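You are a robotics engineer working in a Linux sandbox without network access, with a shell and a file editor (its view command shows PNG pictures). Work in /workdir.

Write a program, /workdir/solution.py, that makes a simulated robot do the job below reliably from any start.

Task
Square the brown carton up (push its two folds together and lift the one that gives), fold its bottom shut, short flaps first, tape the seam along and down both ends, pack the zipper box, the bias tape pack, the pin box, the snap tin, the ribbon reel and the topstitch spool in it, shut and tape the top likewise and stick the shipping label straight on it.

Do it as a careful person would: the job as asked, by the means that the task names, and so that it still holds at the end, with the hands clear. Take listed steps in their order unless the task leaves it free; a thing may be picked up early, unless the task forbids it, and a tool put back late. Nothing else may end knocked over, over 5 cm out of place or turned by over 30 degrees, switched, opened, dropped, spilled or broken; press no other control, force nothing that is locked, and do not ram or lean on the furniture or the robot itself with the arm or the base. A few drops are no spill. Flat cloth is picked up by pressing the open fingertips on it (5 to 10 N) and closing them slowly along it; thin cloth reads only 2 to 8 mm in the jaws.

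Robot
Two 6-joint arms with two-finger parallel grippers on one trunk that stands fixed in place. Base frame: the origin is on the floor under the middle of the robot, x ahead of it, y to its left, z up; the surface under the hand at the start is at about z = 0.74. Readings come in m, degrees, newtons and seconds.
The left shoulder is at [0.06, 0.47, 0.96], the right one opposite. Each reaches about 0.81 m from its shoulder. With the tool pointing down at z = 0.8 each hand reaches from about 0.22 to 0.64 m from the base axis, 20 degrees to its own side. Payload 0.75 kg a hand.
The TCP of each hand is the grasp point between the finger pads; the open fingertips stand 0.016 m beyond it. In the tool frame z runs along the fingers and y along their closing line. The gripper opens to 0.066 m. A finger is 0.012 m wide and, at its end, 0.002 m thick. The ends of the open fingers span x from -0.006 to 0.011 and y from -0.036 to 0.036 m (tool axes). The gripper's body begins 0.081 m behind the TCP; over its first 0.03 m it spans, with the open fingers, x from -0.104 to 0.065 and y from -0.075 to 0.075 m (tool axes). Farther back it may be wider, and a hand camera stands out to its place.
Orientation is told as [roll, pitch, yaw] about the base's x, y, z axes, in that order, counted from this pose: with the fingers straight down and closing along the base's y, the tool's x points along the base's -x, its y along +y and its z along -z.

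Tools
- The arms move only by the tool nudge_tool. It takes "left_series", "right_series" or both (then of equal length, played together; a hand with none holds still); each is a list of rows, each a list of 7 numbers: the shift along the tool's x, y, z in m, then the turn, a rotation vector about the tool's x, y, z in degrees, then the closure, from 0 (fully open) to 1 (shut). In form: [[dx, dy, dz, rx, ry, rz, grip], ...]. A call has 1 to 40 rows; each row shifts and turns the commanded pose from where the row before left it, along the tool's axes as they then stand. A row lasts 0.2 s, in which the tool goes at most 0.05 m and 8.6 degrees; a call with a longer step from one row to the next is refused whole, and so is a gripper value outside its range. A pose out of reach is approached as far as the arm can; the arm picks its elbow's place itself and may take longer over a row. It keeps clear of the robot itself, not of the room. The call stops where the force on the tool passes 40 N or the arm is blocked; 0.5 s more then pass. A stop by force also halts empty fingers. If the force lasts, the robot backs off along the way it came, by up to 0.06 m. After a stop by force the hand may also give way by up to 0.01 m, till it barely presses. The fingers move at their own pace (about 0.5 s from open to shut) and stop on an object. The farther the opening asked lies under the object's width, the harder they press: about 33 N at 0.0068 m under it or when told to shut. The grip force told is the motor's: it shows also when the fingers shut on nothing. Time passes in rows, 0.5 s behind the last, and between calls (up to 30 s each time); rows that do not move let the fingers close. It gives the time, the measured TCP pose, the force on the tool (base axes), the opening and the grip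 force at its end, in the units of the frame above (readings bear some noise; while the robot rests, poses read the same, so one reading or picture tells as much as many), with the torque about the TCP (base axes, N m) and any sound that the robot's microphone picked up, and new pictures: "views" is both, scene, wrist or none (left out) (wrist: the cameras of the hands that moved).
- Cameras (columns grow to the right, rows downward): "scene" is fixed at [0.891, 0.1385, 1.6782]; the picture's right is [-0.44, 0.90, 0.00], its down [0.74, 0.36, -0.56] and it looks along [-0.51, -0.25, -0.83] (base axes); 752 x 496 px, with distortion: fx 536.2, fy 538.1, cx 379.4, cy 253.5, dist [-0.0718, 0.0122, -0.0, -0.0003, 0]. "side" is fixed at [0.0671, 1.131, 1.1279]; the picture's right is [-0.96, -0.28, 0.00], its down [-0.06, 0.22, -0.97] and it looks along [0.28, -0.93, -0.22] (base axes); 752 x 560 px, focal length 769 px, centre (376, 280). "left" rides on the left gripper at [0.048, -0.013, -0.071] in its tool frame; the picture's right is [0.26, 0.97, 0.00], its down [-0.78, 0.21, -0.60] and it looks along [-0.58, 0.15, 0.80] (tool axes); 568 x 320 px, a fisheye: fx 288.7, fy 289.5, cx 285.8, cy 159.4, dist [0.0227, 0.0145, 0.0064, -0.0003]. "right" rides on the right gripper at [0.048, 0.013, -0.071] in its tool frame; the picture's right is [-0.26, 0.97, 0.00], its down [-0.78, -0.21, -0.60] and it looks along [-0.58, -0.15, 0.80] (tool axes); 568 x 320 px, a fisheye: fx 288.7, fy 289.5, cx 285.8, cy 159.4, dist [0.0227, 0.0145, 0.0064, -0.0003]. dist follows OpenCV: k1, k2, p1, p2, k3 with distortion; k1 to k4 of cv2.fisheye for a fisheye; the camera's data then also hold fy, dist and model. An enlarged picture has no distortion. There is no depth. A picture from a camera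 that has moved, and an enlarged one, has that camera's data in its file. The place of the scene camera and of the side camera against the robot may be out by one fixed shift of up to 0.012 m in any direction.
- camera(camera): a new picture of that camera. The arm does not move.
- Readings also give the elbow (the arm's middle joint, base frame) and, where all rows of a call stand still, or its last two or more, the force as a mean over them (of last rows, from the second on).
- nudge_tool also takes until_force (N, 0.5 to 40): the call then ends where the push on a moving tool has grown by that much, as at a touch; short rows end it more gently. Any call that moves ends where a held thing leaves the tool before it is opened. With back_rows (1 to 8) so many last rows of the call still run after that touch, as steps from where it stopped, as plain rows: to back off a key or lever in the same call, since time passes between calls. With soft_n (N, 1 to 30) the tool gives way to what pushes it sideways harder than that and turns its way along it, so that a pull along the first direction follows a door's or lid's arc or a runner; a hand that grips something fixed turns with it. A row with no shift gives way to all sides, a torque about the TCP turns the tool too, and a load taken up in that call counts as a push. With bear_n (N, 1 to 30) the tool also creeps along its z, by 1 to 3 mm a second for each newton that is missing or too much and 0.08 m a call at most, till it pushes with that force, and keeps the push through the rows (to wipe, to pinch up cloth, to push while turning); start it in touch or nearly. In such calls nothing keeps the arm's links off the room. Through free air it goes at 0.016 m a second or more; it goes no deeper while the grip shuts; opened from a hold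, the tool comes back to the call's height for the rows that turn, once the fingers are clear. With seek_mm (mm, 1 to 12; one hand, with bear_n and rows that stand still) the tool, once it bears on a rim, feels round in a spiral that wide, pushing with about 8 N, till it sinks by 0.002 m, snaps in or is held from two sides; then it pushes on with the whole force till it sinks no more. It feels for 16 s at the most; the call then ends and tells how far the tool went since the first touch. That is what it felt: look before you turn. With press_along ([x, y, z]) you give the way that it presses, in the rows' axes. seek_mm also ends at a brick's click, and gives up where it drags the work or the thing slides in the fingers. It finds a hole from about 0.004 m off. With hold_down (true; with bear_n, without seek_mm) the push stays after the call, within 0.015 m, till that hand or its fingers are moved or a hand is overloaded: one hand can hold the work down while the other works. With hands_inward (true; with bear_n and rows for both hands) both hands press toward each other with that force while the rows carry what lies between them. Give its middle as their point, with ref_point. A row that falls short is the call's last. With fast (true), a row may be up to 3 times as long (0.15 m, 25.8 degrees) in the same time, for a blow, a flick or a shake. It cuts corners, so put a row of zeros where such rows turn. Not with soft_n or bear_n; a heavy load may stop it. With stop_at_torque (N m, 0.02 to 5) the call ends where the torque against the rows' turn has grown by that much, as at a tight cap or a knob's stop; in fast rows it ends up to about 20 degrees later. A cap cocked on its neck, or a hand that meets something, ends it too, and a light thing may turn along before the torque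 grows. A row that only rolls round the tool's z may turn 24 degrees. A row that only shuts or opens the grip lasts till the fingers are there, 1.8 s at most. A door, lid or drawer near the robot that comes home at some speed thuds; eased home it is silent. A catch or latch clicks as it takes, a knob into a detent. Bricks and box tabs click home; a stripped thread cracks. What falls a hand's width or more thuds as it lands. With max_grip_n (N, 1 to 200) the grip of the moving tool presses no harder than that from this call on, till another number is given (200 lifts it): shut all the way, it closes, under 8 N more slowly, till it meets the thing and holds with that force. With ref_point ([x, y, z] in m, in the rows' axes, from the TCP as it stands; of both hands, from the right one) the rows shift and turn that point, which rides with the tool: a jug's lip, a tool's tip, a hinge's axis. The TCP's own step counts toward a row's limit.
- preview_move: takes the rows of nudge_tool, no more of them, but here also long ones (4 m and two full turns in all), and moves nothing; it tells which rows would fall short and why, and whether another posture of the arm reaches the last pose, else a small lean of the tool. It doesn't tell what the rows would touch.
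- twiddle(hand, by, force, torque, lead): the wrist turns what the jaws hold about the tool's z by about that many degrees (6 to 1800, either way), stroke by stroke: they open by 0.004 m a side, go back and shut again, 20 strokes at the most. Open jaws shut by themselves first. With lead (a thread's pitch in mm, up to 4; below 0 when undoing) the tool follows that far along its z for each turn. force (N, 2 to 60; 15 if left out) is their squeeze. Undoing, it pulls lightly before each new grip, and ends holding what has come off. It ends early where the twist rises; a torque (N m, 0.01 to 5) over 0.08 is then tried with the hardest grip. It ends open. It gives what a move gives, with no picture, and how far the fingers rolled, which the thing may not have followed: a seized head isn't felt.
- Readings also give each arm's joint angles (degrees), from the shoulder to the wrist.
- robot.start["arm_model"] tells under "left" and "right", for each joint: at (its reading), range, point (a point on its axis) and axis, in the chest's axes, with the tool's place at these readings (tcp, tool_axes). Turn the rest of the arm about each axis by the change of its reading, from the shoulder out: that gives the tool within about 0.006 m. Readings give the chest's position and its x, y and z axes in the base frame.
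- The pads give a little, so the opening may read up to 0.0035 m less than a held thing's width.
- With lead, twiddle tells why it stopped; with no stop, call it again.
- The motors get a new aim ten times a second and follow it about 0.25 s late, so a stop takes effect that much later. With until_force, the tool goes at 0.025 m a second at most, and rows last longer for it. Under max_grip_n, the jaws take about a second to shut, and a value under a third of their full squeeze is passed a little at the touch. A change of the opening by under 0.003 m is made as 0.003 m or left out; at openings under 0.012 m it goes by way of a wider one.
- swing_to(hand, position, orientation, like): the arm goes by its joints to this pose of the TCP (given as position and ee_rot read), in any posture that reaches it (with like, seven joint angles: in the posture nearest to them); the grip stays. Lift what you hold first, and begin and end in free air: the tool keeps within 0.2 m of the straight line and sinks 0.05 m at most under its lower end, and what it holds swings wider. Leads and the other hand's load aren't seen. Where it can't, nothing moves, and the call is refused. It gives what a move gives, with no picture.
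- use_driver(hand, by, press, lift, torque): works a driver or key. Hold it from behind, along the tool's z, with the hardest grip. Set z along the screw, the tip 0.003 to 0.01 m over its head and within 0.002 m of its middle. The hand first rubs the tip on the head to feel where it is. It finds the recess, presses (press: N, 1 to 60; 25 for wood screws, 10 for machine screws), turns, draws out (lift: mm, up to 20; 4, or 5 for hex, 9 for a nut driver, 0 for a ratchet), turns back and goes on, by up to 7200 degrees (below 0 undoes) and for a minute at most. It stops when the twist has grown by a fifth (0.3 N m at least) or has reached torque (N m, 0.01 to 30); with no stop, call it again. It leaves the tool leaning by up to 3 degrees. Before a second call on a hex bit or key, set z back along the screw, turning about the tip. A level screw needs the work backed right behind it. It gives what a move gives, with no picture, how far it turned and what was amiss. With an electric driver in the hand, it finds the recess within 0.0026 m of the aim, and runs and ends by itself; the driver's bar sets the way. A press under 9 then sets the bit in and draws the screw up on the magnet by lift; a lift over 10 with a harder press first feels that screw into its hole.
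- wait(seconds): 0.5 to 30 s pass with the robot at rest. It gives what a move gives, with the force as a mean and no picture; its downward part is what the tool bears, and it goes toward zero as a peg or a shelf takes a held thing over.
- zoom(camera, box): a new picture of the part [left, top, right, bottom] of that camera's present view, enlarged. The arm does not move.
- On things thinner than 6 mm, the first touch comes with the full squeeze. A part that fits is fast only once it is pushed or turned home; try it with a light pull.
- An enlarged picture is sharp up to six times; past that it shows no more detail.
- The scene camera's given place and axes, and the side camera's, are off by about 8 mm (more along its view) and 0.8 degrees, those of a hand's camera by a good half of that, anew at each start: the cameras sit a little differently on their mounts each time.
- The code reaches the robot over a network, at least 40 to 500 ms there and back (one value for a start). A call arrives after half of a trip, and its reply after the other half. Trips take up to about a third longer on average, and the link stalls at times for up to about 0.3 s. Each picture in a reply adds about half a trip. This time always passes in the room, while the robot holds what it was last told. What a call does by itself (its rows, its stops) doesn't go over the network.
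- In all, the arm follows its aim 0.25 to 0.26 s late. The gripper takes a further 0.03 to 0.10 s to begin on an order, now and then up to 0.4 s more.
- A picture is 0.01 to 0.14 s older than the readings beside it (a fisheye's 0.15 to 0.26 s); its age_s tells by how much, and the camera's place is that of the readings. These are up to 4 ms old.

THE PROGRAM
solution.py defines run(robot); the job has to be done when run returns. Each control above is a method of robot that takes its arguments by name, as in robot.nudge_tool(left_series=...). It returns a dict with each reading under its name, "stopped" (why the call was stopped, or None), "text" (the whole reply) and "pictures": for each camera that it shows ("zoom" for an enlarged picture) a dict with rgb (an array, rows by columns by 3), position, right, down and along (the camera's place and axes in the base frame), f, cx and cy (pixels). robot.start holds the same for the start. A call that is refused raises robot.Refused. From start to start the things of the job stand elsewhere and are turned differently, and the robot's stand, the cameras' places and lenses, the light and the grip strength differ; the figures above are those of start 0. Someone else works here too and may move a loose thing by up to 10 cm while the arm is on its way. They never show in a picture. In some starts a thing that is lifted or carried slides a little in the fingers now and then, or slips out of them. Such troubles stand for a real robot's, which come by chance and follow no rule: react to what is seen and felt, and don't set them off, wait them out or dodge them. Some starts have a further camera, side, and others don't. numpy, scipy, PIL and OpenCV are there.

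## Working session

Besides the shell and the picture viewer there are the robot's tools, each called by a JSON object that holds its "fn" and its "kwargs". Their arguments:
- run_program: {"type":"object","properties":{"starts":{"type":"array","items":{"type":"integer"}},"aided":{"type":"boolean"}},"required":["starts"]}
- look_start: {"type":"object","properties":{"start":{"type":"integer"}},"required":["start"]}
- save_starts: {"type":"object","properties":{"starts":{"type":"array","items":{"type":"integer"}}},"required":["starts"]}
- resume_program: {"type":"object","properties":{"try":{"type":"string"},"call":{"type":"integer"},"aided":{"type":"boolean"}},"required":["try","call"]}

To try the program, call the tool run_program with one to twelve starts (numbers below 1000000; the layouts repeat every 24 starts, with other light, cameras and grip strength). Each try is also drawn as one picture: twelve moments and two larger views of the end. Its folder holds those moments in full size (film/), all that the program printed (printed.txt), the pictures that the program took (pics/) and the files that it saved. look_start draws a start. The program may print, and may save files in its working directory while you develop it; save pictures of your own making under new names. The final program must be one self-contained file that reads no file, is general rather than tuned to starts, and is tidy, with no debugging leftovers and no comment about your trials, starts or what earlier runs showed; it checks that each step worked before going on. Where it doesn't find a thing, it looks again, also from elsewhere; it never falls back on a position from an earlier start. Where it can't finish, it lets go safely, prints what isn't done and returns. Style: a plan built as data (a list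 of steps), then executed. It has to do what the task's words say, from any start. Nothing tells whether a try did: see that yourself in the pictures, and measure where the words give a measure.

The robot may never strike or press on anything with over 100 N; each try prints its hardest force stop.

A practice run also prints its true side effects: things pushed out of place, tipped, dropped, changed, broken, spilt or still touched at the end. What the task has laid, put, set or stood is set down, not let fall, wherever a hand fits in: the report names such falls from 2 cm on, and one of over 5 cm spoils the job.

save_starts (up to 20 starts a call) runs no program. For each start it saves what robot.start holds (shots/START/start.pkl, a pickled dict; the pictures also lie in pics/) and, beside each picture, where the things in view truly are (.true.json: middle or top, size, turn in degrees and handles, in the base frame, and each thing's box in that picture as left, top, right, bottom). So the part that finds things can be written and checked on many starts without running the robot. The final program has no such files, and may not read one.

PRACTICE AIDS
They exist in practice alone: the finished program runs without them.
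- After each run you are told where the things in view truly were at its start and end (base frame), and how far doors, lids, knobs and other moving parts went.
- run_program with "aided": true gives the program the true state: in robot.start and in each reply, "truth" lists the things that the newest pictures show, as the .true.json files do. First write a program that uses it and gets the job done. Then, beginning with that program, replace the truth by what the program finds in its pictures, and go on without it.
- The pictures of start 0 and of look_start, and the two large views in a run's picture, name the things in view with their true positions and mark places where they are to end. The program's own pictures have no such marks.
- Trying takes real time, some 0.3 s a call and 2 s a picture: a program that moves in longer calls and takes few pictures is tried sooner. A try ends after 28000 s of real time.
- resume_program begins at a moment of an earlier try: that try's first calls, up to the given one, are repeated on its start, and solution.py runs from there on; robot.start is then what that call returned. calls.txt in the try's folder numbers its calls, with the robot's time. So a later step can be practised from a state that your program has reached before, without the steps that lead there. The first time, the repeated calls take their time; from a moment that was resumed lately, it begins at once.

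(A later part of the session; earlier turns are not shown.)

```bash
cd /workdir; sed -n 1,420p dev/job.py
```

```text
from core import *

# ---------------------------------------------------------------- the things of the job

TABLE = 0.74
TIP = vec(0, 0, 0.016)
HALF_LENGTH, HALF_WIDTH, FLAP = 0.122, 0.087, 0.083
FLAT_EDGE, LEFT_FOLD, RIGHT_FOLD = 0.1355, -0.12, 0.29
BOTTOM_UP, UPRIGHT = 0.185, 0.101

SIZES = {'zipper box': (0.095, 0.044, 0.028), 'bias tape pack': (0.08, 0.05, 0.022),
         'pin box': (0.072, 0.046, 0.024), 'snap tin': (0.054, 0.054, 0.03),
         'ribbon reel': (0.052, 0.052, 0.028), 'topstitch spool': (0.039, 0.039, 0.056)}
ITEM_GRIP, FULL_GRIP = 12, 200

# Where each item stands in the carton, the hand's lean there and how far off its middle it is held.
SLOTS = {'ribbon reel': (vec(0, 0.049, 0.004), 22, 0), 'bias tape pack': (vec(-0.03, -0.026, 0.008), 5, 0.02),
         'pin box': (vec(0.03, -0.026, 0.008), 5, 0.02), 'zipper box': (vec(0, -0.031, 0.031), 6, 0.018),
         'topstitch spool': (vec(0, 0.052, 0.032), 18, 0), 'snap tin': (vec(0, -0.022, 0.059), 6, 0)}

GUN_GRIP, GUN_ROLLER, GUN_NOSE = vec(-0.05, -0.017, -0.005), vec(0.141, -0.05, 0), vec(0.153, -0.05, -0.029)
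GUN_PARTS = [((0.0365, 0.0095, -0.029), (0.106, 0.106, 0.058)), ((-0.085, -0.017, -0.029), (0.14, 0.024, 0.047))]
GUN_TO_TOOL = np.diag([1.0, -1.0, -1.0])
GUN_UPRIGHT = rot(Z * -90) @ rot(Y * 90)
GUN_BEARING, GUN_REACH = -8.0, 0.47

FEEDER_MIDDLE, FEEDER_SIZE = vec(0.014, 0, -0.075), (0.144, 0.12, 0.076)


def at(place, R, point, grip=None):
    """The waypoint that brings a point of the tool to a place."""
    return place - R @ point, R, grip


def closure(width):
    return float(np.clip(1 - width / OPENING, 0, 1))


def together(poses):
    return {side: [pose[side] for pose in poses] for side in poses[0]}


def hand_points(opening):
    """Points of the fingers and the gripper's body that come nearest to things beside the work."""
    fingers = [(x, side * (opening / 2 + 0.003 + min(0.035, 0.47 * back)), 0.016 - back)
               for back in (0, 0.015, 0.03, 0.05, 0.075) for side in (1, -1)
               for x in (max(-0.03, -0.006 - 0.4 * back), min(0.03, 0.011 + 0.4 * back))]
    cube = [(0.066, y, z) for y in (-0.026, 0, 0.026) for z in (-0.062, -0.09)]
    rail = [(x, y, -0.081) for x in (-0.03, 0.03) for y in (-0.075, -0.04, 0, 0.04, 0.075)]
    return np.array(fingers + cube + rail + [(-0.11, y, -0.098) for y in (-0.024, 0.024)])


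class Frame:
    """A place and a turn about the vertical."""

    def __init__(self, origin, yaw):
        self.origin, self.yaw, self.R = np.array(origin, float), yaw, rot(Z * yaw)

    def __call__(self, x, y, z):
        return self.origin + self.R @ vec(x, y, z)

    def local(self, points):
        return (points - self.origin) @ self.R

    def toward(self, other, share):
        return Frame(self.origin + (other.origin - self.origin) * share, self.yaw + (other.yaw - self.yaw) * share)

    def gap(self, other):
        return np.linalg.norm((other.origin - self.origin)[:2])

    def clearance(self, size, points):
        """The least distance of points from a box, or a cylinder, that stands here."""
        q = self.local(points) - Z * size[2] / 2
        if size[0] == size[1]:
            out = np.c_[np.hypot(q[:, 0], q[:, 1]) - size[0] / 2, np.abs(q[:, 2]) - size[2] / 2]
        else:
            out = np.abs(q) - np.array(size) / 2
        return (np.linalg.norm(np.maximum(out, 0), axis=1) + np.minimum(out.max(axis=1), 0)).min()


BENCH = Frame((0.435, -0.15, TABLE), -47.0)
HAND_OVER = Frame((0.335, 0.069, TABLE), 43.0)
LEFT_ASIDE, RIGHT_ASIDE = (vec(0.34, 0.28, 0.98), attitude(-30, 0)), (vec(0.33, -0.33, 1.02), attitude(25, 10))
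OVERLOOKS = (((0.4, 0.15), (0.42, -0.2)), ((0.57, 0.17), (0.57, -0.15)), ((0.42, 0.5), (0.47, -0.55)))


class Job:
    def __init__(self, rig, eyes):
        self.rig, self.eyes = rig, eyes
        self.left, self.right = rig.left, rig.right
        self.items, self.spare_spots = {}, []
        self.flat, self.shear = None, 2.0
        self.label = self.gun = None
        self.carton, self.rim = BENCH, None
        self.roller = None

    def flap_point(self, across, side, angle, radius, along=0.0, off=0.0):
        """A point on a flap that is folded inward by an angle, `off` beyond its middle plane."""
        half, rim = (HALF_WIDTH, self.rim) if across else (HALF_LENGTH, self.rim - 0.004)
        out = side * (half - radius * sind(angle) - off * cosd(angle))
        height = rim + 0.002 + radius * cosd(angle) - off * sind(angle)
        return self.carton(along, out, height) if across else self.carton(out, along, height)

    def feeder_clearance(self, points):
        return Frame(self.label(*FEEDER_MIDDLE), self.label.yaw).clearance(FEEDER_SIZE, points)

    # ------------------------------------------------------------ looking

    def view(self, **views):
        """Points the hands' cameras, each given as (target, heading, elevation, distance), past the open fingers."""
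        poses = {}
        for side, (target, heading, elevation, distance) in views.items():
            for step in range(8):
                down = elevation - 3 * step
                ray = rot(Z * heading) @ vec(cosd(down), 0, -sind(down))
                poses[side] = at(target - ray * (distance + 0.015 * step), attitude(heading, 68 - down),
                                 vec(0.048, 0, -0.071), 0)
                if self.rig.arms[side].reaches(*poses[side][:2]):
                    break
        self.rig.swing(**poses)

    def overlook(self, left, right):
        self.view(left=(vec(*left, TABLE), -10, 66, 0.42), right=(vec(*right, TABLE), 10, 66, 0.42))

    def survey(self):
        for targets in OVERLOOKS:
            self.overlook(*targets)
            self.eyes.gather()
        self.items, self.flat, self.label, self.gun, self.spare_spots = self.eyes.layout()

    def find(self, name):
        """Looks over both tables for an item that is not where it was."""
        self.rise()
        for targets in OVERLOOKS:
            self.overlook(*targets)
            found = self.eyes.spot(name)
            if found is not None:
                self.items[name] = found
                return
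        raise Setback(f'the {name} is nowhere to be seen')

    def rise(self):
        """Lifts hands that are low straight up, as far as they reach."""
        for side, arm in self.rig.arms.items():
            heights = [z for z in np.arange(1.0, arm.p[2], -0.02) if arm.reaches(vec(*arm.p[:2], z), arm.R)]
            if heights:
                self.rig.move(**{side: (vec(*arm.p[:2], heights[0]),)}, speed=0.15)

    def look_at_flat(self):
        middle = self.flat(0.085, 0, 0.02)
        self.view(left=(self.flat(0, 0, 0.02), -50, 48, 0.4), right=(middle, 25, 62, 0.4))
        self.flat, self.shear = self.eyes.flat(self.flat, self.shear)

    def look_at_carton(self, state):
        middle = self.carton(0, 0, self.rim / 2 + 0.03)
        self.view(left=(middle, -62, 42, 0.41), right=(middle, 45, 50, 0.39))
        self.carton = self.eyes.carton(self.carton, self.rim, state)

    # ------------------------------------------------------------ items

    @staticmethod
    def grasp_height(name):
        height = SIZES[name][2]
        return min(height + 0.002, 0.85 * height + 0.006)

    def best_grasp(self, side, name):
        """The heading, lean, sideways lean and opening that reach an item with the most room; None if none does."""
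        arm, item, (length, width, _) = self.rig.arms[side], self.items[name], SIZES[name]
        place = item(0, 0, self.grasp_height(name))
        bearing = np.degrees(np.arctan2(*(place - arm.shoulder)[1::-1]))
        turns = range(-80, 81, 10) if length == width else [wrap(item.yaw - bearing, 180)]
        options = sorted((0.15 * lean + 0.4 * abs(roll) + 0.02 * abs(turn) + 300 * (0.022 - spare), turn, lean, roll, spare)
                         for turn in turns for lean in range(0, 46, 5) for roll in (0, 5, -5, 10, -10)
                         for spare in (0.022, 0.013))
        best, best_score = None, -np.inf
        for cost, turn, lean, roll, spare in options:
            if 12 - cost < best_score:
                break
            R = attitude(bearing + turn, lean) @ rot(X * roll)
            if arm.slack(place, R) < 0.004 or arm.slack(place + Z * 0.12 - R[:, 2] * 0.02, R) < 0:
                continue
            hand = place + hand_points(min(OPENING, width + spare)) @ R.T
            points = np.vstack([hand, hand + Z * 0.035 - R[:, 2] * 0.01])
            room = min([0.012, self.feeder_clearance(points)] +
                       [other.clearance(SIZES[key], points) for key, other in self.items.items() if key != name])
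            score = 1000 * (room + 2 * min(room, 0)) - cost
            if score > best_score:
                best, best_score = (bearing + turn, lean, roll, width + spare), score
        return best

    def holds(self, side, width):
        return -0.008 < self.rig.arms[side].width - width < 0.006

    def try_pick(self, side, name, lean, offset):
        """Looks at an item from close by and grips it. Returns the tool's axes against the item's, or None."""
        arm, item, (length, width, _) = self.rig.arms[side], self.items[name], SIZES[name]
        if lean is None:
            grasp = self.best_grasp(side, name)
        else:
            grasp = (HAND_OVER.yaw + (length != width) * wrap(item.yaw - HAND_OVER.yaw, 180), lean, 0, OPENING)
        if grasp is None or lean is not None and (item.gap(HAND_OVER) > 0.025 or abs(grasp[0] - HAND_OVER.yaw) > 20):
            raise Setback(f'the {name} is out of reach')
        held = attitude(0, grasp[1]) @ rot(X * grasp[2])
        R = rot(Z * grasp[0]) @ held
        look = Frame(item.origin, grasp[0])(offset, 0, self.grasp_height(name) + 0.03) + R @ vec(0.03 + offset, 0, -0.055)
        if np.linalg.norm((arm.p - look)[:2]) > 0.04:
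            self.rig.swing(**{side: (vec(look[0], look[1], 0.9), R, 0)})
        self.rig.move(**{side: (look, R, 0)})
        seen = self.eyes.item(name, item, side)
        if seen is None:
            self.find(name)
            return None
        self.items[name] = seen
        turn = (length != width) * wrap(seen.yaw - grasp[0], 180)
        if item.gap(seen) > 0.015 or abs(turn) > 8:
            return None
        R = rot(Z * (grasp[0] + turn)) @ held
        place = Frame(seen.origin, grasp[0] + turn)(offset, 0, self.grasp_height(name))
        above = (place + Z * 0.035 - R[:, 2] * 0.01, R)
        self.rig.move(**{side: [(*above, closure(grasp[3])), (place, R)]}, speed=0.1)
        self.rig.move(**{side: (None, None, 1)}, rest=4, free=(), max_grip_n=ITEM_GRIP)
        self.eyes.note(f'shut {arm.width:.4f}')
        if self.holds(side, width):
            self.rig.move(**{side: above}, speed=0.08, free=())
        if self.holds(side, width):
            self.rig.move(**{side: (place + Z * 0.1 - R[:, 2] * 0.02, R)}, free=())
        if self.holds(side, width):
            return held
        self.eyes.note(f'missed {arm.width:.4f}')
        self.rig.move(**{side: (None, None, closure(grasp[3]))}, rest=2, free=())
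        self.rig.move(**{side: (place + Z * 0.1 - R[:, 2] * 0.02, R)})
        return None

    def pick(self, side, name, lean=None, offset=0.0):
        """Takes an item from the table; with a lean given, from the hand-over spot."""
        for _ in range(6):
            held = self.try_pick(side, name, lean, offset)
            if held is not None:
                return held
        raise Setback(f'the {name} could not be picked up')

    def put(self, side, name, place, R, above):
        arm = self.rig.arms[side]
        over = vec(place[0], place[1], above)
        self.rig.move(**{side: [(over, R), (place + Z * 0.02, R)]}, speed=0.15)
        if not self.holds(side, SIZES[name][1]):
            self.rig.move(**{side: (over, R, 0)})
            self.find(name)
            raise Setback(f'the {name} slipped from the fingers')
        self.rig.move(**{side: (place - Z * 0.002, R)}, speed=0.06, free=())
        self.rig.move(**{side: (None, None, closure(arm.width + 0.012))}, rest=2, free=())
        self.rig.move(**{side: (over, R)}, speed=0.15)

    def shift(self, side, name, spot):
        """Moves an item to another spot of the table."""
        held, arm = self.pick(side, name), self.rig.arms[side]
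        length, width, _ = SIZES[name]
        place = spot(0, 0, self.grasp_height(name))
        bearing = np.degrees(np.arctan2(*(place - arm.shoulder)[1::-1]))
        heading = bearing if length == width and held[0, 2] > sind(18) else spot.yaw
        self.rig.swing(**{side: (vec(place[0], place[1], 0.88), rot(Z * heading) @ held)})
        self.put(side, name, place, rot(Z * heading) @ held, 0.88)
        self.items[name] = Frame(spot.origin, heading)

    def in_the_way(self, name):
        item, (length, width, _) = self.items[name], SIZES[name]
        extent = (length * abs(sind(item.yaw)) + width * abs(cosd(item.yaw)) if length != width else width) / 2
        return item.origin[1] - extent < (0.18 if item.origin[0] < 0.4 else 0.14)

    def bring(self, name, spot):
        """The left hand takes an item to a spot; the right one passes on what the left cannot reach."""
        if self.best_grasp('left', name) is None:
            self.rig.move(left=LEFT_ASIDE)
            self.shift('right', name, HAND_OVER)
        self.rig.move(right=RIGHT_ASIDE)
        self.shift('left', name, spot)

    def clear_table(self):
        """Sets aside the items that lie where the carton is worked on."""
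        while names := list(filter(self.in_the_way, self.items)):
            self.bring(min(names, key=lambda key: (self.best_grasp('left', key) is None, HAND_OVER.gap(self.items[key]))),
                       self.spare_spots[0])
            self.spare_spots.pop(0)

    def pack(self, name):
        slot, lean, offset = SLOTS[name]
        self.bring(name, HAND_OVER)
        self.rig.move(left=LEFT_ASIDE)
        height = self.grasp_height(name)
        over = (HAND_OVER.origin + vec(-0.015, -0.03, 0.225 + height), attitude(HAND_OVER.yaw, max(lean, 20)))
        self.rig.move(right=over)
        self.pick('right', name, max(lean, 13), offset)
        self.rig.move(right=over, free=())
        self.put('right', name, self.carton(*(slot + vec(0, offset, height))), attitude(self.carton.yaw + 90, lean),
                 over[0][2])
        del self.items[name]
        self.view(right=(self.carton(0, 0, 0.04), HAND_OVER.yaw, 68, 0.3))
        self.carton = self.eyes.carton(self.carton, self.rim, 'packing')

    # ------------------------------------------------------------ the flat carton

    @staticmethod
    def on_ledge(flat, y, z):
        return at(flat(-0.01, y - FLAT_EDGE, z), flat.R @ attitude(np.interp(flat.origin[1], (-0.19, -0.11), (68, 80)), 45, 90), vec(0, -0.002, 0.016), 1)

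    @staticmethod
    def scooping(flat, angle, radius, z):
        place = flat(0.12 + radius * cosd(angle), -0.03, z + radius * sind(angle))
        return at(place, flat.R @ attitude(180, 45, 90), vec(0, -0.0355, 0.016), 0)

    def room_at(self, flat):
        """The least room that the hands and the opening carton have with the carton lying there."""
        reach = min(self.left.slack(*self.on_ledge(flat, 0.019, -0.006)[:2]),
                    self.right.slack(*self.scooping(flat, 145, 0.157, 0)[:2]))
        outline = flat.local(np.array([self.label(x, y, 0) for x in np.linspace(-0.058, 0.086, 13) for y in (-0.06, 0.06)]))
        wall = (LEFT_FOLD - outline[:, 0]) * sind(42) - outline[:, 2] * cosd(42)
        feeder = np.maximum(wall, outline[:, 1] - FLAT_EDGE).min()
        place, R, _ = self.scooping(flat, 0, 0.185, 0)
        hand = place + hand_points(OPENING) @ R.T
        gun = min(Frame(self.gun(*middle), self.gun.yaw).clearance(size, hand) for middle, size in GUN_PARTS)
        far = max(flat(x, FLAT_EDGE, 0)[0] for x in (LEFT_FOLD, RIGHT_FOLD))
        return min(reach + 0.004, feeder, gun, flat(0, -FLAT_EDGE, 0)[0] - 0.33, 0.67 - far,
                   -0.04 - flat.origin[1], (flat.yaw + 118) / 400, (-80 - flat.yaw) / 400)

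    def drag(self, x, end, grip):
        """Carries a point of the flat carton's middle line, under the right fingertips, to where it is on `end`."""
        def pressing(share, lift=0.0):
            place = self.flat.toward(end, share)(x, 0, 0.011 if grip == 0 else 0.008)
            out = (place - self.right.shoulder)[:2]
            reach = np.linalg.norm(out)
            R = attitude(np.degrees(np.arctan2(out[1], out[0])), np.interp(reach, (0.45, 0.72), (10, 35)))
            return at(place + Z * (lift or -np.interp(reach, (0.35, 0.6), (0.004, 0.012))), R, TIP, grip)

        self.rig.move(right=[pressing(0, 0.08), pressing(0, 0.02)])
        self.rig.move(right=[pressing(share) for share in np.linspace(0, 1, 5)], speed=0.05, rest=1, free=())
        self.rig.move(right=pressing(1, 0.06), speed=0.08)

    def line_up(self):
        """Slides the flat carton to where both hands can work on it: turned by an end, shifted by its middle."""
        places = [Frame((x, y, TABLE), yaw) for x in (0.46, 0.475, 0.49, 0.505) for y in np.arange(-0.23, -0.04, 0.01)
                  for yaw in (-90, -97, -104, -111)]
        goal = max(places, key=lambda place: min(self.room_at(place), 0.025) - 0.02 * place.gap(self.flat)
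                   - 0.00003 * abs(place.yaw - self.flat.yaw))
        for _ in range(9):
            self.look_at_flat()
            flat = self.flat
            if self.room_at(flat) > min(self.room_at(goal) - 0.008, 0.012) or self.shear > 8:
                return
            yaw = flat.yaw + np.clip(goal.yaw - flat.yaw, -20, 20)
            if abs(yaw - flat.yaw) < 3:
                self.drag(0.085, Frame(goal.origin, flat.yaw), 0)
            else:
                ends = {x: Frame(flat(pivot, 0, 0) - rot(Z * yaw) @ X * pivot, yaw) for x, pivot in ((-0.095, 0.2), (0.22, 0))}
                x = min(ends, key=lambda key: goal.gap(ends[key]))
                self.drag(x, ends[x], 1)

    def touch_table(self, side, pose, point, firmness):
        """Lowers a fingertip step by step until the table holds it back. Returns the height at which it reads there."""
        arm = self.rig.arms[side]
        self.rig.move(**{side: pose(0.025)})
        for z in np.arange(0.005, -0.02, -0.003):
            self.rig.move(**{side: pose(z)}, speed=0.03, free=())
            height = (arm.p + arm.R @ point)[2] - TABLE
            if height - z > firmness:
                break
        return height

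    def push_folds(self):
        def pushing(gap, z):
            return {'left': at(self.flat(LEFT_FOLD - gap, -0.035, z), attitude(-75, 38), TIP, 1),
                    'right': at(self.flat(RIGHT_FOLD + gap, -0.035, z + 0.005), self.flat.R @ attitude(180, 5, 90), TIP, 1)}

        self.rig.swing(**pushing(0.02, 0.12))
        self.rig.move(**pushing(0.02, 0.02))
        self.rig.move(**together([pushing(0.02, 0), pushing(-0.008, 0), pushing(0.02, 0.003), pushing(0.02, 0.1)]),
                      speed=0.05)

    def lift_fold(self, height):
        """Lifts the right fold and swings it far over, so that the tube springs back to nearly square.

        The left fingertips keep the lower side down by the ledge of its long flap, which they meet at this height."""
        rig, flat, tip = self.rig, self.flat, vec(0, -0.002, 0.016)
        under = max(0, self.shear - 10)
        pushed = flat if under else Frame(flat(0.007, 0.014, 0), flat.yaw - 3)
        rig.swing(left=self.on_ledge(flat, -0.017, 0.1), right=self.scooping(pushed, under, 0.192, 0.12))
        floor = self.touch_table('left', lambda z: self.on_ledge(flat, -0.017, z), tip, 0.007)
        before = self.on_ledge(flat, -0.017, floor + height)
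        rig.move(left=before, speed=0.04)
        rig.settle(left=before[:2], within=0.0012)
        rig.move(left=[self.on_ledge(flat, y, floor + z) for y, z in ((0.005, height), (0.012, 0.002), (0.015, -0.008),
                                                                     (0.015, -0.018))], speed=0.03, free=())
        landed = self.left.p[2]
        self.eyes.peek(f'floor {floor:.4f} height {height} landed {(self.left.p + self.left.R @ tip)[2] - TABLE - floor:.4f}')
        level = 0 if under else self.touch_table('right', lambda z: self.scooping(pushed, 0, 0.192, z),
                                                 vec(0, -0.0355, 0.016), 0.003)

        def arc(*angles):
            return [self.scooping(pushed, angle, np.interp(angle, (0, 40), (0.156, 0.15)), level) for angle in angles]

        rig.move(right=[self.scooping(pushed, under, 0.192, level)] + arc(under, under + 7, under + 14), speed=0.05, free=())
        self.eyes.peek('lifted')
        if self.left.p[2] - landed < 0.006:
            rig.move(right=arc(*np.linspace(under + 24, 142, 12)), speed=0.12, free=())
            self.eyes.peek('far', 'left')
            rig.move(right=arc(*range(135, 30, -13)), speed=0.15)
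            under, height = 35, 0.016
        else:
            rig.move(right=arc(under + 2), speed=0.06, free=())
        rig.move(right=[self.scooping(pushed, under + 2, 0.2, 0.005), self.scooping(pushed, 35, 0.21, 0.14)], speed=0.15)
        rig.move(left=[self.on_ledge(flat, 0.012, floor + height), self.on_ledge(flat, -0.02, floor + 0.02)], speed=0.05)
        rig.move(left=self.on_ledge(flat, -0.04, 0.16))

    def square_up(self):
        self.push_folds()
        self.line_up()
        for height in (0.007, 0.005, 0.009, 0.007, 0.004, 0.01):
            self.lift_fold(height)
            self.line_up()
            if self.shear > 66:
                return
```

```bash
cd /workdir; sed -n 420,760p dev/job.py
```

```text
                return
        raise Setback('the carton is not squared up')

    def stand_up(self):
        """Pinches both short bottom flaps of the lying tube and stands it on the bench, bottom up.

        One flap is bent in between the long ones before letting go, to keep the tube square."""
        def holding(place, tilt, grip, radius=0.055, lift=0.0, steeper=0, fold=5):
            middle = place(0, 0, lift + FLAT_EDGE * sind(tilt) + 0.089 * cosd(tilt))
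            B, share, poses = place.R @ rot(X * -tilt), tilt / 90, {}
            for side, end, bend, spin in (('left', -1, 20 * share, 0), ('right', 1, -fold * share, min(0, 24 * share - 8))):
                F = rot(Z * end * bend)
                poses[side] = (middle + B @ (vec(end * HALF_LENGTH, -0.05, 0.01) - F @ Y * radius),
                               B @ F @ attitude(90, 77 + 6 * share - steeper, spin), grip)
            return poses

        rig = self.rig
        start = Frame(self.flat(0.099 * cosd(self.shear) / sind(self.shear), 0, 0), self.flat.yaw)
        rig.swing(**holding(start, 25, 0, 0.14, 0.03))
        rig.move(**holding(start, 0, 0, 0.112, 0.01, steeper=7))
        self.eyes.peek('flaps', *SIDES)
        rig.move(**holding(start, 0, 0), speed=0.08)
        rig.move(**holding(start, 0, 1), rest=4, free=(), max_grip_n=FULL_GRIP)
        self.eyes.peek('pinched')
        path = [holding(Frame(start.toward(BENCH, share).origin, start.toward(BENCH, share ** 2).yaw), 90 * share, 1,
                        lift=0.015) for share in np.linspace(0, 1, 12)]
        rig.move(**together(path), speed=0.1, spin=25, free=())
        rig.move(**holding(BENCH, 90, 1, lift=-0.003), speed=0.04, rest=2, free=())
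        rig.move(right=[holding(BENCH, 90, 1, fold=fold)['right'] for fold in (15, 30, 45, 45, 30, 20)], speed=0.1, spin=25,
                 free=())
        rig.move(**holding(BENCH, 90, 0.4, fold=20), rest=3)
        rig.move(**holding(BENCH, 90, 0.4, 0.115, steeper=-8, fold=20), speed=0.1)
        self.carton, self.rim = BENCH, BOTTOM_UP

    # ------------------------------------------------------------ flaps

    def fold_short_flaps(self):
        def poses(angle, lift=0.0):
            lean = np.interp(angle, (0, 90, 120), (38, 28, 18))
            aside = np.interp(angle, (0, 70), (20, 3))
            R = {'left': self.carton.R @ attitude(0, lean, -90),
                 'right': self.carton.R @ rot(Y * (lean - 12)) @ attitude(90, aside)}
            return {side: at(self.flap_point(False, end, angle, 0.055) + Z * lift, R[side], TIP, 1)
                    for side, end in (('left', -1), ('right', 1))}

        self.look_at_carton('open')
        self.rig.swing(**poses(-40, 0.08))
        self.rig.move(**poses(-40))
        self.rig.move(**together([poses(angle) for angle in (-10, 20, 45, 70, 90, 115)]), speed=0.1, free=())
        self.rig.move(**together([poses(angle) for angle in (90, 65, 40)] + [poses(20, 0.06)]), speed=0.12)

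    def crease_short_flaps(self):
        """Squeezes each short flap toward the inside of its wall, so that it stays down."""
        self.look_at_carton('short folded')
        self.rig.move(left=(vec(0.3, 0.24, 1.05), attitude(-50, 25)))
        for end in (1, -1):
            def jaws(inside, height, width):
                place = self.carton(end * (0.12 - inside + width / 2), 0.012, self.rim + height)
                return at(place, self.carton.R @ attitude(90, 12), TIP, closure(width))

            self.rig.move(right=[jaws(0.045, 0.11, OPENING), jaws(0.045, 0.06, OPENING)])
            self.rig.move(right=jaws(0.045, -0.035, OPENING), speed=0.08, free=())
            self.rig.move(right=[jaws(width / 2 + 0.001, -0.035, width) for width in (0.05, 0.04, 0.03, 0.022)],
                          speed=0.02, rest=3, free=(), max_grip_n=FULL_GRIP)
            self.eyes.peek('shut')
            self.rig.move(right=jaws(0.04, -0.035, OPENING), rest=2, free=())
            self.rig.move(right=jaws(0.04, 0.11, OPENING), speed=0.12)

    def fold_long_flaps(self, spread):
        """The right hand holds the near flap while the left folds the far one; the left then holds both down."""
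        def far(angle, lead=0.004, lift=0.0):
            R = self.carton.R @ rot(X * np.interp(angle, (-40, 20), (-25, 0))) @ attitude(-13, 40)
            return at(self.flap_point(True, 1, angle, 0.065, -0.03, lead) + Z * lift, R, TIP, 1)

        def near(angle, lead=0.004, lift=0.0):
            R = self.carton.R @ attitude(105, np.interp(angle, (-30, 90), (32, 45)), 90)
            return at(self.flap_point(True, -1, angle, 0.062, 0.035, lead) + Z * lift, R, TIP, 1)

        def hold(y, height, grip):
            return self.astride(self.carton, y, height, grip)

        def outside(angle, gap, lift=0.0):
            edge = self.flap_point(True, 1, angle, FLAP, -0.03)
            return at(edge + self.carton.R @ vec(0, gap - 0.002, lift - 0.022), far(angle)[1], TIP, 1)

        rig = self.rig
        self.look_at_carton('creased')
        reach = HALF_WIDTH + FLAP * sind(spread)
        depth = FLAP * cosd(spread) - 0.008
        rig.swing(left=outside(-spread, 0.025, 0.07), right=hold(0.012 - reach, 0.125, 0))
        rig.move(left=outside(-spread, 0.025), right=hold(0.012 - reach, depth, 0), speed=0.1)
        if spread:
            rig.move(left=[outside(-spread * share, -0.008 * (share < 1)) for share in (1, 0.6, 0.3, 0)],
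                     right=[hold(0.033 - HALF_WIDTH - FLAP * sind(spread * share) + 0.008 * (share < 1),
                                 depth + (0.062 - depth) * (1 - share), 0) for share in (1, 0.6, 0.3, 0)],
                     speed=0.06, free=())
        rig.move(right=[hold(0.02 * bool(spread) - HALF_WIDTH, 0.06, 0.5), hold(-HALF_WIDTH, 0.058, 1)],
                 speed=0.04, rest=3, free=())
        start, path = self.carton, []
        for share in (0.25, 0.5, 0.75, 1):
            self.carton = start.toward(BENCH, share)
            path.append({'left': outside(0, 0.012), 'right': hold(-HALF_WIDTH, 0.058, 1)})
        rig.move(**together(path), speed=0.06, spin=20, free=())
        self.eyes.peek('pinched', 'left')
        rig.move(left=[far(angle) for angle in (0, 20, 40, 60, 75, 90)] + [far(90, 0.024)], speed=0.1, free=())
        rig.move(right=hold(-HALF_WIDTH, 0.058, 0.3), rest=2, free=())
        rig.move(right=hold(-HALF_WIDTH - 0.01, 0.125, 0.3))
        rig.swing(right=near(-50, -0.03, 0.085))
        rig.move(right=near(-50, -0.03, 0.02))
        rig.move(right=[near(angle) for angle in (-30, 0, 20, 40, 60, 75, 90)] + [near(90, 0.016)], speed=0.1, free=())
        self.carton = self.eyes.carton(self.carton, self.rim, 'both held')
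        R = far(90)[1]
        rig.move(left=[far(90, -0.004), at(self.carton(-0.04, 0, self.rim + 0.009), R, TIP, 0)],
                 speed=0.05, rest=2, free=())
        rig.move(left=at(self.carton(-0.04, 0, self.rim - 0.02), R, TIP, 0), speed=0.05, free=())
        rig.move(right=[near(angle, -0.004) for angle in (70, 40, 0)])
        self.view(right=(self.carton(0, 0, self.rim / 2 + 0.03), 55, 45, 0.36))
        self.carton = self.eyes.carton(self.carton, self.rim, 'held')

    def turn_over(self):
        """The left hand rolls the carton by a long top flap: on its side, then with a new grip on its bottom."""
        def holding(place, roll, point, R, grip, lift=0.0):
            B = place.R @ rot(X * roll)
            middle = place(0, 0, lift + 0.0945 * abs(cosd(roll)) + 0.089 * abs(sind(roll)))
            return middle + B @ point, B @ R, grip

        def by_side(place, roll, x, grip, lift=0.0):
            return holding(place, roll, vec(x, 0.09, -0.0495), attitude(0, 60), grip, lift)

        def by_edge(place, roll, back, grip, lift=0.0):
            return holding(place, roll, vec(-0.07 - back, HALF_WIDTH, -0.075 - back), rot(X * 180) @ attitude(0, 45),
                           grip, lift)

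        def backing(gap, lift=0.0):
            return at(self.carton(HALF_LENGTH + 0.004 + gap, 0.06, 0.088 + lift), attitude(80, 45, 90), TIP, 1)

        rig = self.rig
        self.look_at_carton('taped')
        start = self.carton
        rig.swing(['left'], left=by_side(start, 0, -0.2, 0.25, 0.15), right=backing(0.04, 0.15))
        rig.move(left=by_side(start, 0, -0.17, 0.25, 0.02), right=backing(0.03))
        rig.move(left=by_side(start, 0, -0.15, 0.25), right=backing(-0.004), speed=0.06, free=('left',))
        self.eyes.peek('before', 'left')
        rig.move(left=by_side(start, 0, -0.098, 0.25), right=backing(-0.012), speed=0.04, free=())
        self.eyes.peek('in', 'left')
        rig.move(left=(None, None, 1), rest=3, free=(), max_grip_n=FULL_GRIP)
        self.eyes.peek('pinch')
        rig.move(right=[backing(0.04), backing(0.06, 0.15), (vec(0.45, -0.42, 1.02), attitude(40, 30))])
        rig.move(left=[by_side(start.toward(BENCH, share), 90 * share, -0.11, 1, 0.004 * min(1, 8 * share, 8 - 8 * share))
                       for share in np.linspace(0, 1, 13)[1:]], speed=0.1, spin=25, rest=2, free=())
        rig.move(left=(None, None, 0.6), rest=2, free=())
        rig.move(left=by_side(BENCH, 90, -0.17, 0.6), speed=0.08)
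        rig.move(left=(self.left.p + vec(-0.04, 0.1, 0.06),))
        self.carton = BENCH
        self.look_at_carton('lying')
        start = self.carton
        rig.swing(left=by_edge(start, 90, 0.09, 0.4, 0.04))
        rig.move(left=by_edge(start, 90, 0.04, 0.4))
        rig.move(left=by_edge(start, 90, 0, 0.4), speed=0.08)
        rig.move(left=(None, None, 1), rest=3, free=())
        self.eyes.peek('pinch')
        rig.move(left=[by_edge(start.toward(BENCH, share), 90 + 90 * share, 0, 1, 0.004 * (share < 1))
                       for share in np.linspace(0, 1, 12)[1:]], speed=0.1, spin=25, rest=2, free=())
        self.eyes.peek('down')
        rig.move(left=(None, None, 0.6), rest=2, free=())
        rig.move(left=by_edge(BENCH, 180, 0.06, 0.6), speed=0.08)
        self.carton, self.rim = BENCH, UPRIGHT

    def astride(self, place, y, height, grip):
        """The right hand from above, its jaws across the near long flap."""
        return place(0.02, y, self.rim + height), place.R @ attitude(90, 0, 90), grip

    def centre_carton(self):
        """Slides the open carton back to its place by the near long flap."""
        for _ in range(3):
            self.look_at_carton('open')
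            start = self.carton
            if start.gap(BENCH) < 0.012 and abs(start.yaw - BENCH.yaw) < 3:
                return
            self.rig.swing(right=self.astride(start, -HALF_WIDTH, 0.125, 0.2))
            self.rig.move(right=self.astride(start, -HALF_WIDTH, 0.058, 0.2), speed=0.1)
            self.rig.move(right=(None, None, 1), rest=3, free=(), max_grip_n=FULL_GRIP)
            self.rig.move(right=[self.astride(start.toward(BENCH, share), -HALF_WIDTH, 0.058, 1) for share in (0.5, 1)],
                          speed=0.06, spin=20, rest=1, free=())
            self.rig.move(right=(None, None, 0.4), rest=2, free=())
            self.rig.move(right=self.astride(BENCH, -HALF_WIDTH, 0.125, 0.4))
            self.carton = BENCH

    def spread_long_flaps(self):
        """Bends both long flaps outward, so that the hand fits into the carton."""
        def hooks(angle, off, lift=0.0):
            R = {'left': self.carton.R @ attitude(-5, 41), 'right': self.carton.R @ attitude(90, 10, 90)}
            return {side: at(self.flap_point(True, wall, angle, 0.06, -0.01 * wall, off) + Z * lift, R[side], TIP, 1)
                    for side, wall in (('left', 1), ('right', -1))}

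        self.centre_carton()
        self.rig.swing(**hooks(0, 0.018, 0.06))
        self.rig.move(**hooks(0, 0.018), speed=0.08)
        self.rig.move(**together([hooks(angle, -0.004) for angle in (0, -20, -40, -60, -80, -90)]), speed=0.08, free=())
        self.rig.move(**together([hooks(angle, 0.01) for angle in (-70, -50, -30)] + [hooks(-20, 0.01, 0.07)]), speed=0.1)
        self.look_at_carton('spread')
        self.rig.move(left=LEFT_ASIDE)

    # ------------------------------------------------------------ tape

    def gun_path(self):
        """From lying in its place to standing on its nose: turned toward the arm, then rolled up."""
        def nose_down(place, G):
            return vec(place[0], place[1], TABLE + (G @ (GUN_GRIP - GUN_NOSE))[2]), G @ GUN_TO_TOOL

        start, end = self.gun(*GUN_GRIP), self.right.shoulder + rot(Z * GUN_BEARING) @ X * GUN_REACH
        turn = 180 + GUN_BEARING - self.gun.yaw
        turning = [nose_down(start + (end - start) * share - Y * 0.05 * np.sin(np.pi * share),
                             rot(Z * (self.gun.yaw + share * turn)) @ rot(Y * min(3, 12 * share)))
                   for share in np.linspace(0, 1, 13)]
        rolling = [nose_down(end, rot(Z * (180 + GUN_BEARING)) @ rot(Y * pitch)) for pitch in np.linspace(3, 90, 12)]
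        return turning, rolling

    def take_gun(self):
        rig = self.rig
        self.view(right=(self.gun.origin, self.gun.yaw, 68, 0.3))
        self.gun = self.eyes.gun(self.gun)
        place, R = self.gun(*GUN_GRIP), self.gun.R @ GUN_TO_TOOL
        rig.swing(right=(place + Z * 0.12, R, 0))
        rig.move(right=(place + Z * 0.06, R))
        self.eyes.peek('over gun', 'right')
        rig.move(right=(place, R), speed=0.08)
        rig.settle(right=(place, R))
        rig.move(right=(None, None, 1), rest=4, free=(), max_grip_n=FULL_GRIP)
        turning, rolling = self.gun_path()
        rig.move(right=turning[1:], speed=0.15, free=())
        self.right.weight, self.right.weight_at = 0.6, vec(0.07, -0.02, 0)
        self.roller = GUN_TO_TOOL.T @ (GUN_ROLLER - GUN_GRIP)
        rig.move(right=rolling[1:], speed=0.15, spin=35, free=())
        rig.move(right=(rolling[-1][0] + Z * (self.rim - 0.08),), speed=0.15, free=())

    def return_gun(self):
        turning, rolling = self.gun_path()
        place, R = rolling[-1]
        self.rig.move(right=[(vec(0.43, -0.25, TABLE + self.rim + 0.26),), (place + Z * (self.rim - 0.03), R),
                             (place + Z * 0.02, R)], speed=0.15, free=())
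        self.rig.move(right=[(p + Z * 0.002, R) for p, R in rolling[::-1]], speed=0.15, spin=35, free=())
        self.right.weight = 0.0
        self.rig.move(right=turning[-2::-1], speed=0.15, free=())
        self.rig.move(right=(None, None, 0), rest=3, free=())
        self.rig.move(right=(self.right.goal[0] + Z * 0.12,))
        self.view(right=(self.gun.origin, self.gun.yaw, 68, 0.3))
        self.eyes.gun(self.gun)

    def roll(self, x, z, pitch, y=0.0):
        """The roller's middle at a place by the carton's top face, the gun pitched forward by an angle."""
        G = self.carton.R @ rot(Y * pitch) @ GUN_UPRIGHT
        return at(self.carton(x, y, self.rim + 0.004 + z), G @ GUN_TO_TOOL, self.roller)

    def dab_wall(self, end, x, heights, pitch, y):
        """Presses the tape on an end wall at each height; the gun twists in the jaws, so the hand rises as it pushes."""
        deeper = 0.0
        for z in heights:
            self.rig.move(right=self.roll(x + end * 0.03, z - 0.018, pitch, y), speed=0.06, free=())
            self.rig.move(right=self.roll(x + end * 0.008, z, pitch, y), speed=0.05, free=())
            for _ in range(2):
                self.rig.move(right=self.roll(x - end * deeper, z, pitch, y), speed=0.05, rest=1, free=())
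                lag = end * (self.carton.local(self.right.p + self.right.R @ self.roller)[0] - x) + deeper
                self.eyes.peek(f'dab {deeper:.3f} {z:.3f} lag {lag:.3f}')
                deeper = np.clip(deeper + 0.013 - lag, -0.008, 0.012)
                if lag > 0.011:
                    break
            self.rig.move(right=self.roll(x + end * 0.03, z - 0.01, pitch, y), speed=0.06, free=())

    def tape_seam(self):
        rig = self.rig
        rig.move(right=[self.roll(0.2, -0.04, 0, -0.08), self.roll(0.17, -0.03, 20), self.roll(0.16, -0.022, 45)],
                 speed=0.12, free=())
        self.roller = self.eyes.roller(self.roller)
        self.dab_wall(1, 0.11, (-0.022, -0.007, 0.008, 0.02), 45, -0.005)
        rig.move(right=[self.roll(0.112, 0.036, 42, -0.01), self.roll(0.111, 0, 36, -0.013),
                        self.roll(0.1, -0.006, 24, -0.013), self.roll(0.08, -0.008, 8, -0.013),
                        self.roll(0.02, -0.01, -18, -0.013)], speed=0.04, free=())
        self.eyes.peek('half', 'left', 'right')
        R = self.carton.R @ attitude(-47, 50)
        rig.move(left=[at(self.carton(-0.05, 0, self.rim + 0.045), self.left.goal[1], TIP, 0),
                       at(self.carton(-0.04, 0.06, self.rim + 0.045), R, TIP, 1)], speed=0.08)
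        rig.move(left=at(self.carton(-0.028, 0.062, self.rim - 0.036), R, TIP, 1), speed=0.05, free=())
        rig.move(right=[self.roll(-0.05, -0.016, -26, -0.014), self.roll(-0.11, -0.018, -30, -0.016),
                        self.roll(-0.135, -0.016, -34, -0.014), self.roll(-0.122, 0.004, -56, -0.012)],
                 speed=0.04, free=())
        self.eyes.peek('end')
        self.dab_wall(-1, -0.094, (0.024, 0.012, 0, -0.016, -0.032), -60, -0.011)
        rig.move(right=[self.roll(-0.155, -0.04, -35), self.roll(-0.17, 0.1, -10)], speed=0.08, free=())
        rig.move(left=[at(self.carton(-0.04, 0.08, self.rim + 0.05), R, TIP, 1), (vec(0.42, 0.25, 1.05), R)], speed=0.15)

    # ------------------------------------------------------------ label

    def stick_label(self):
        rig = self.rig
        self.look_at_carton('taped')
        self.view(left=(self.label.origin, self.label.yaw - 10, 55, 0.24))
        label = self.label = self.eyes.label(self.label)
        R = attitude(label.yaw, 72, -90)
        rig.swing(left=(label(-0.057, 0, 0.05) - R[:, 2] * 0.06, R, 0.55))
        rig.move(left=(label(-0.085, 0, 0.008), R))
        self.eyes.peek('label', 'left')
        rig.move(left=(label(-0.055, 0, 0.003), R), speed=0.06)
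        rig.move(left=(None, None, 1), rest=4, free=(), max_grip_n=FULL_GRIP)
        rig.move(left=[(label(-0.055, 0, 0.03), R), (label(-0.045, 0, 0.07), R), (label(-0.045, 0, 0.14), R)],
                 speed=0.06, free=())
        top = Frame(self.carton(0, 0.036, self.rim + 0.004), self.carton.yaw)
        R = top.R @ attitude(0, 72, -90)
        press = top.R @ attitude(90, 35)
        rig.move(left=(top(-0.042, 0, 0.1), R), speed=0.12)
        self.eyes.peek('over', *SIDES)
        rig.swing(right=at(top(0.04, -0.05, 0.09), press, TIP, 0))
        rig.move(left=(top(-0.042, 0, 0.07), R), speed=0.06)
        rig.move(left=[(top(-0.042, 0, 0.056), R), (top(-0.05, 0, 0.035), R), (top(-0.054, 0, 0.02), R)], speed=0.03)
        rig.move(right=[at(top(0.035, 0, 0.05), press, TIP, 1), at(top(0.035, 0, -0.012), press, TIP, 1)],
                 speed=0.06, free=())
        rig.move(left=(None, None, 0.75), rest=2)
        rig.move(left=[(top(-0.09, 0, 0.025), R), (top(-0.14, 0.02, 0.08), R)], speed=0.05)
        rig.move(right=at(top(0.035, 0, 0.02), press, TIP, 1), speed=0.06)
        for x in (0.015, -0.005, -0.025, -0.045):
            rig.move(right=[at(top(x, 0, z), press, TIP, 1) for z in (0.02, -0.012, -0.012, 0.02)], speed=0.06)
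        rig.move(right=at(top(0, -0.03, 0.1), press, TIP, 1))
        self.look_at_carton('labelled')


PLAN = [('survey',), ('clear_table',), ('line_up',), ('square_up',), ('stand_up',),
        ('fold_short_flaps',), ('crease_short_flaps',), ('fold_long_flaps', 0),
        ('take_gun',), ('tape_seam',), ('return_gun',), ('turn_over',), ('spread_long_flaps',),
        *[('pack', name) for name in SLOTS],
        ('fold_short_flaps',), ('crease_short_flaps',), ('fold_long_flaps', 49),
        ('take_gun',), ('tape_seam',), ('return_gun',), ('stick_label',)]
```

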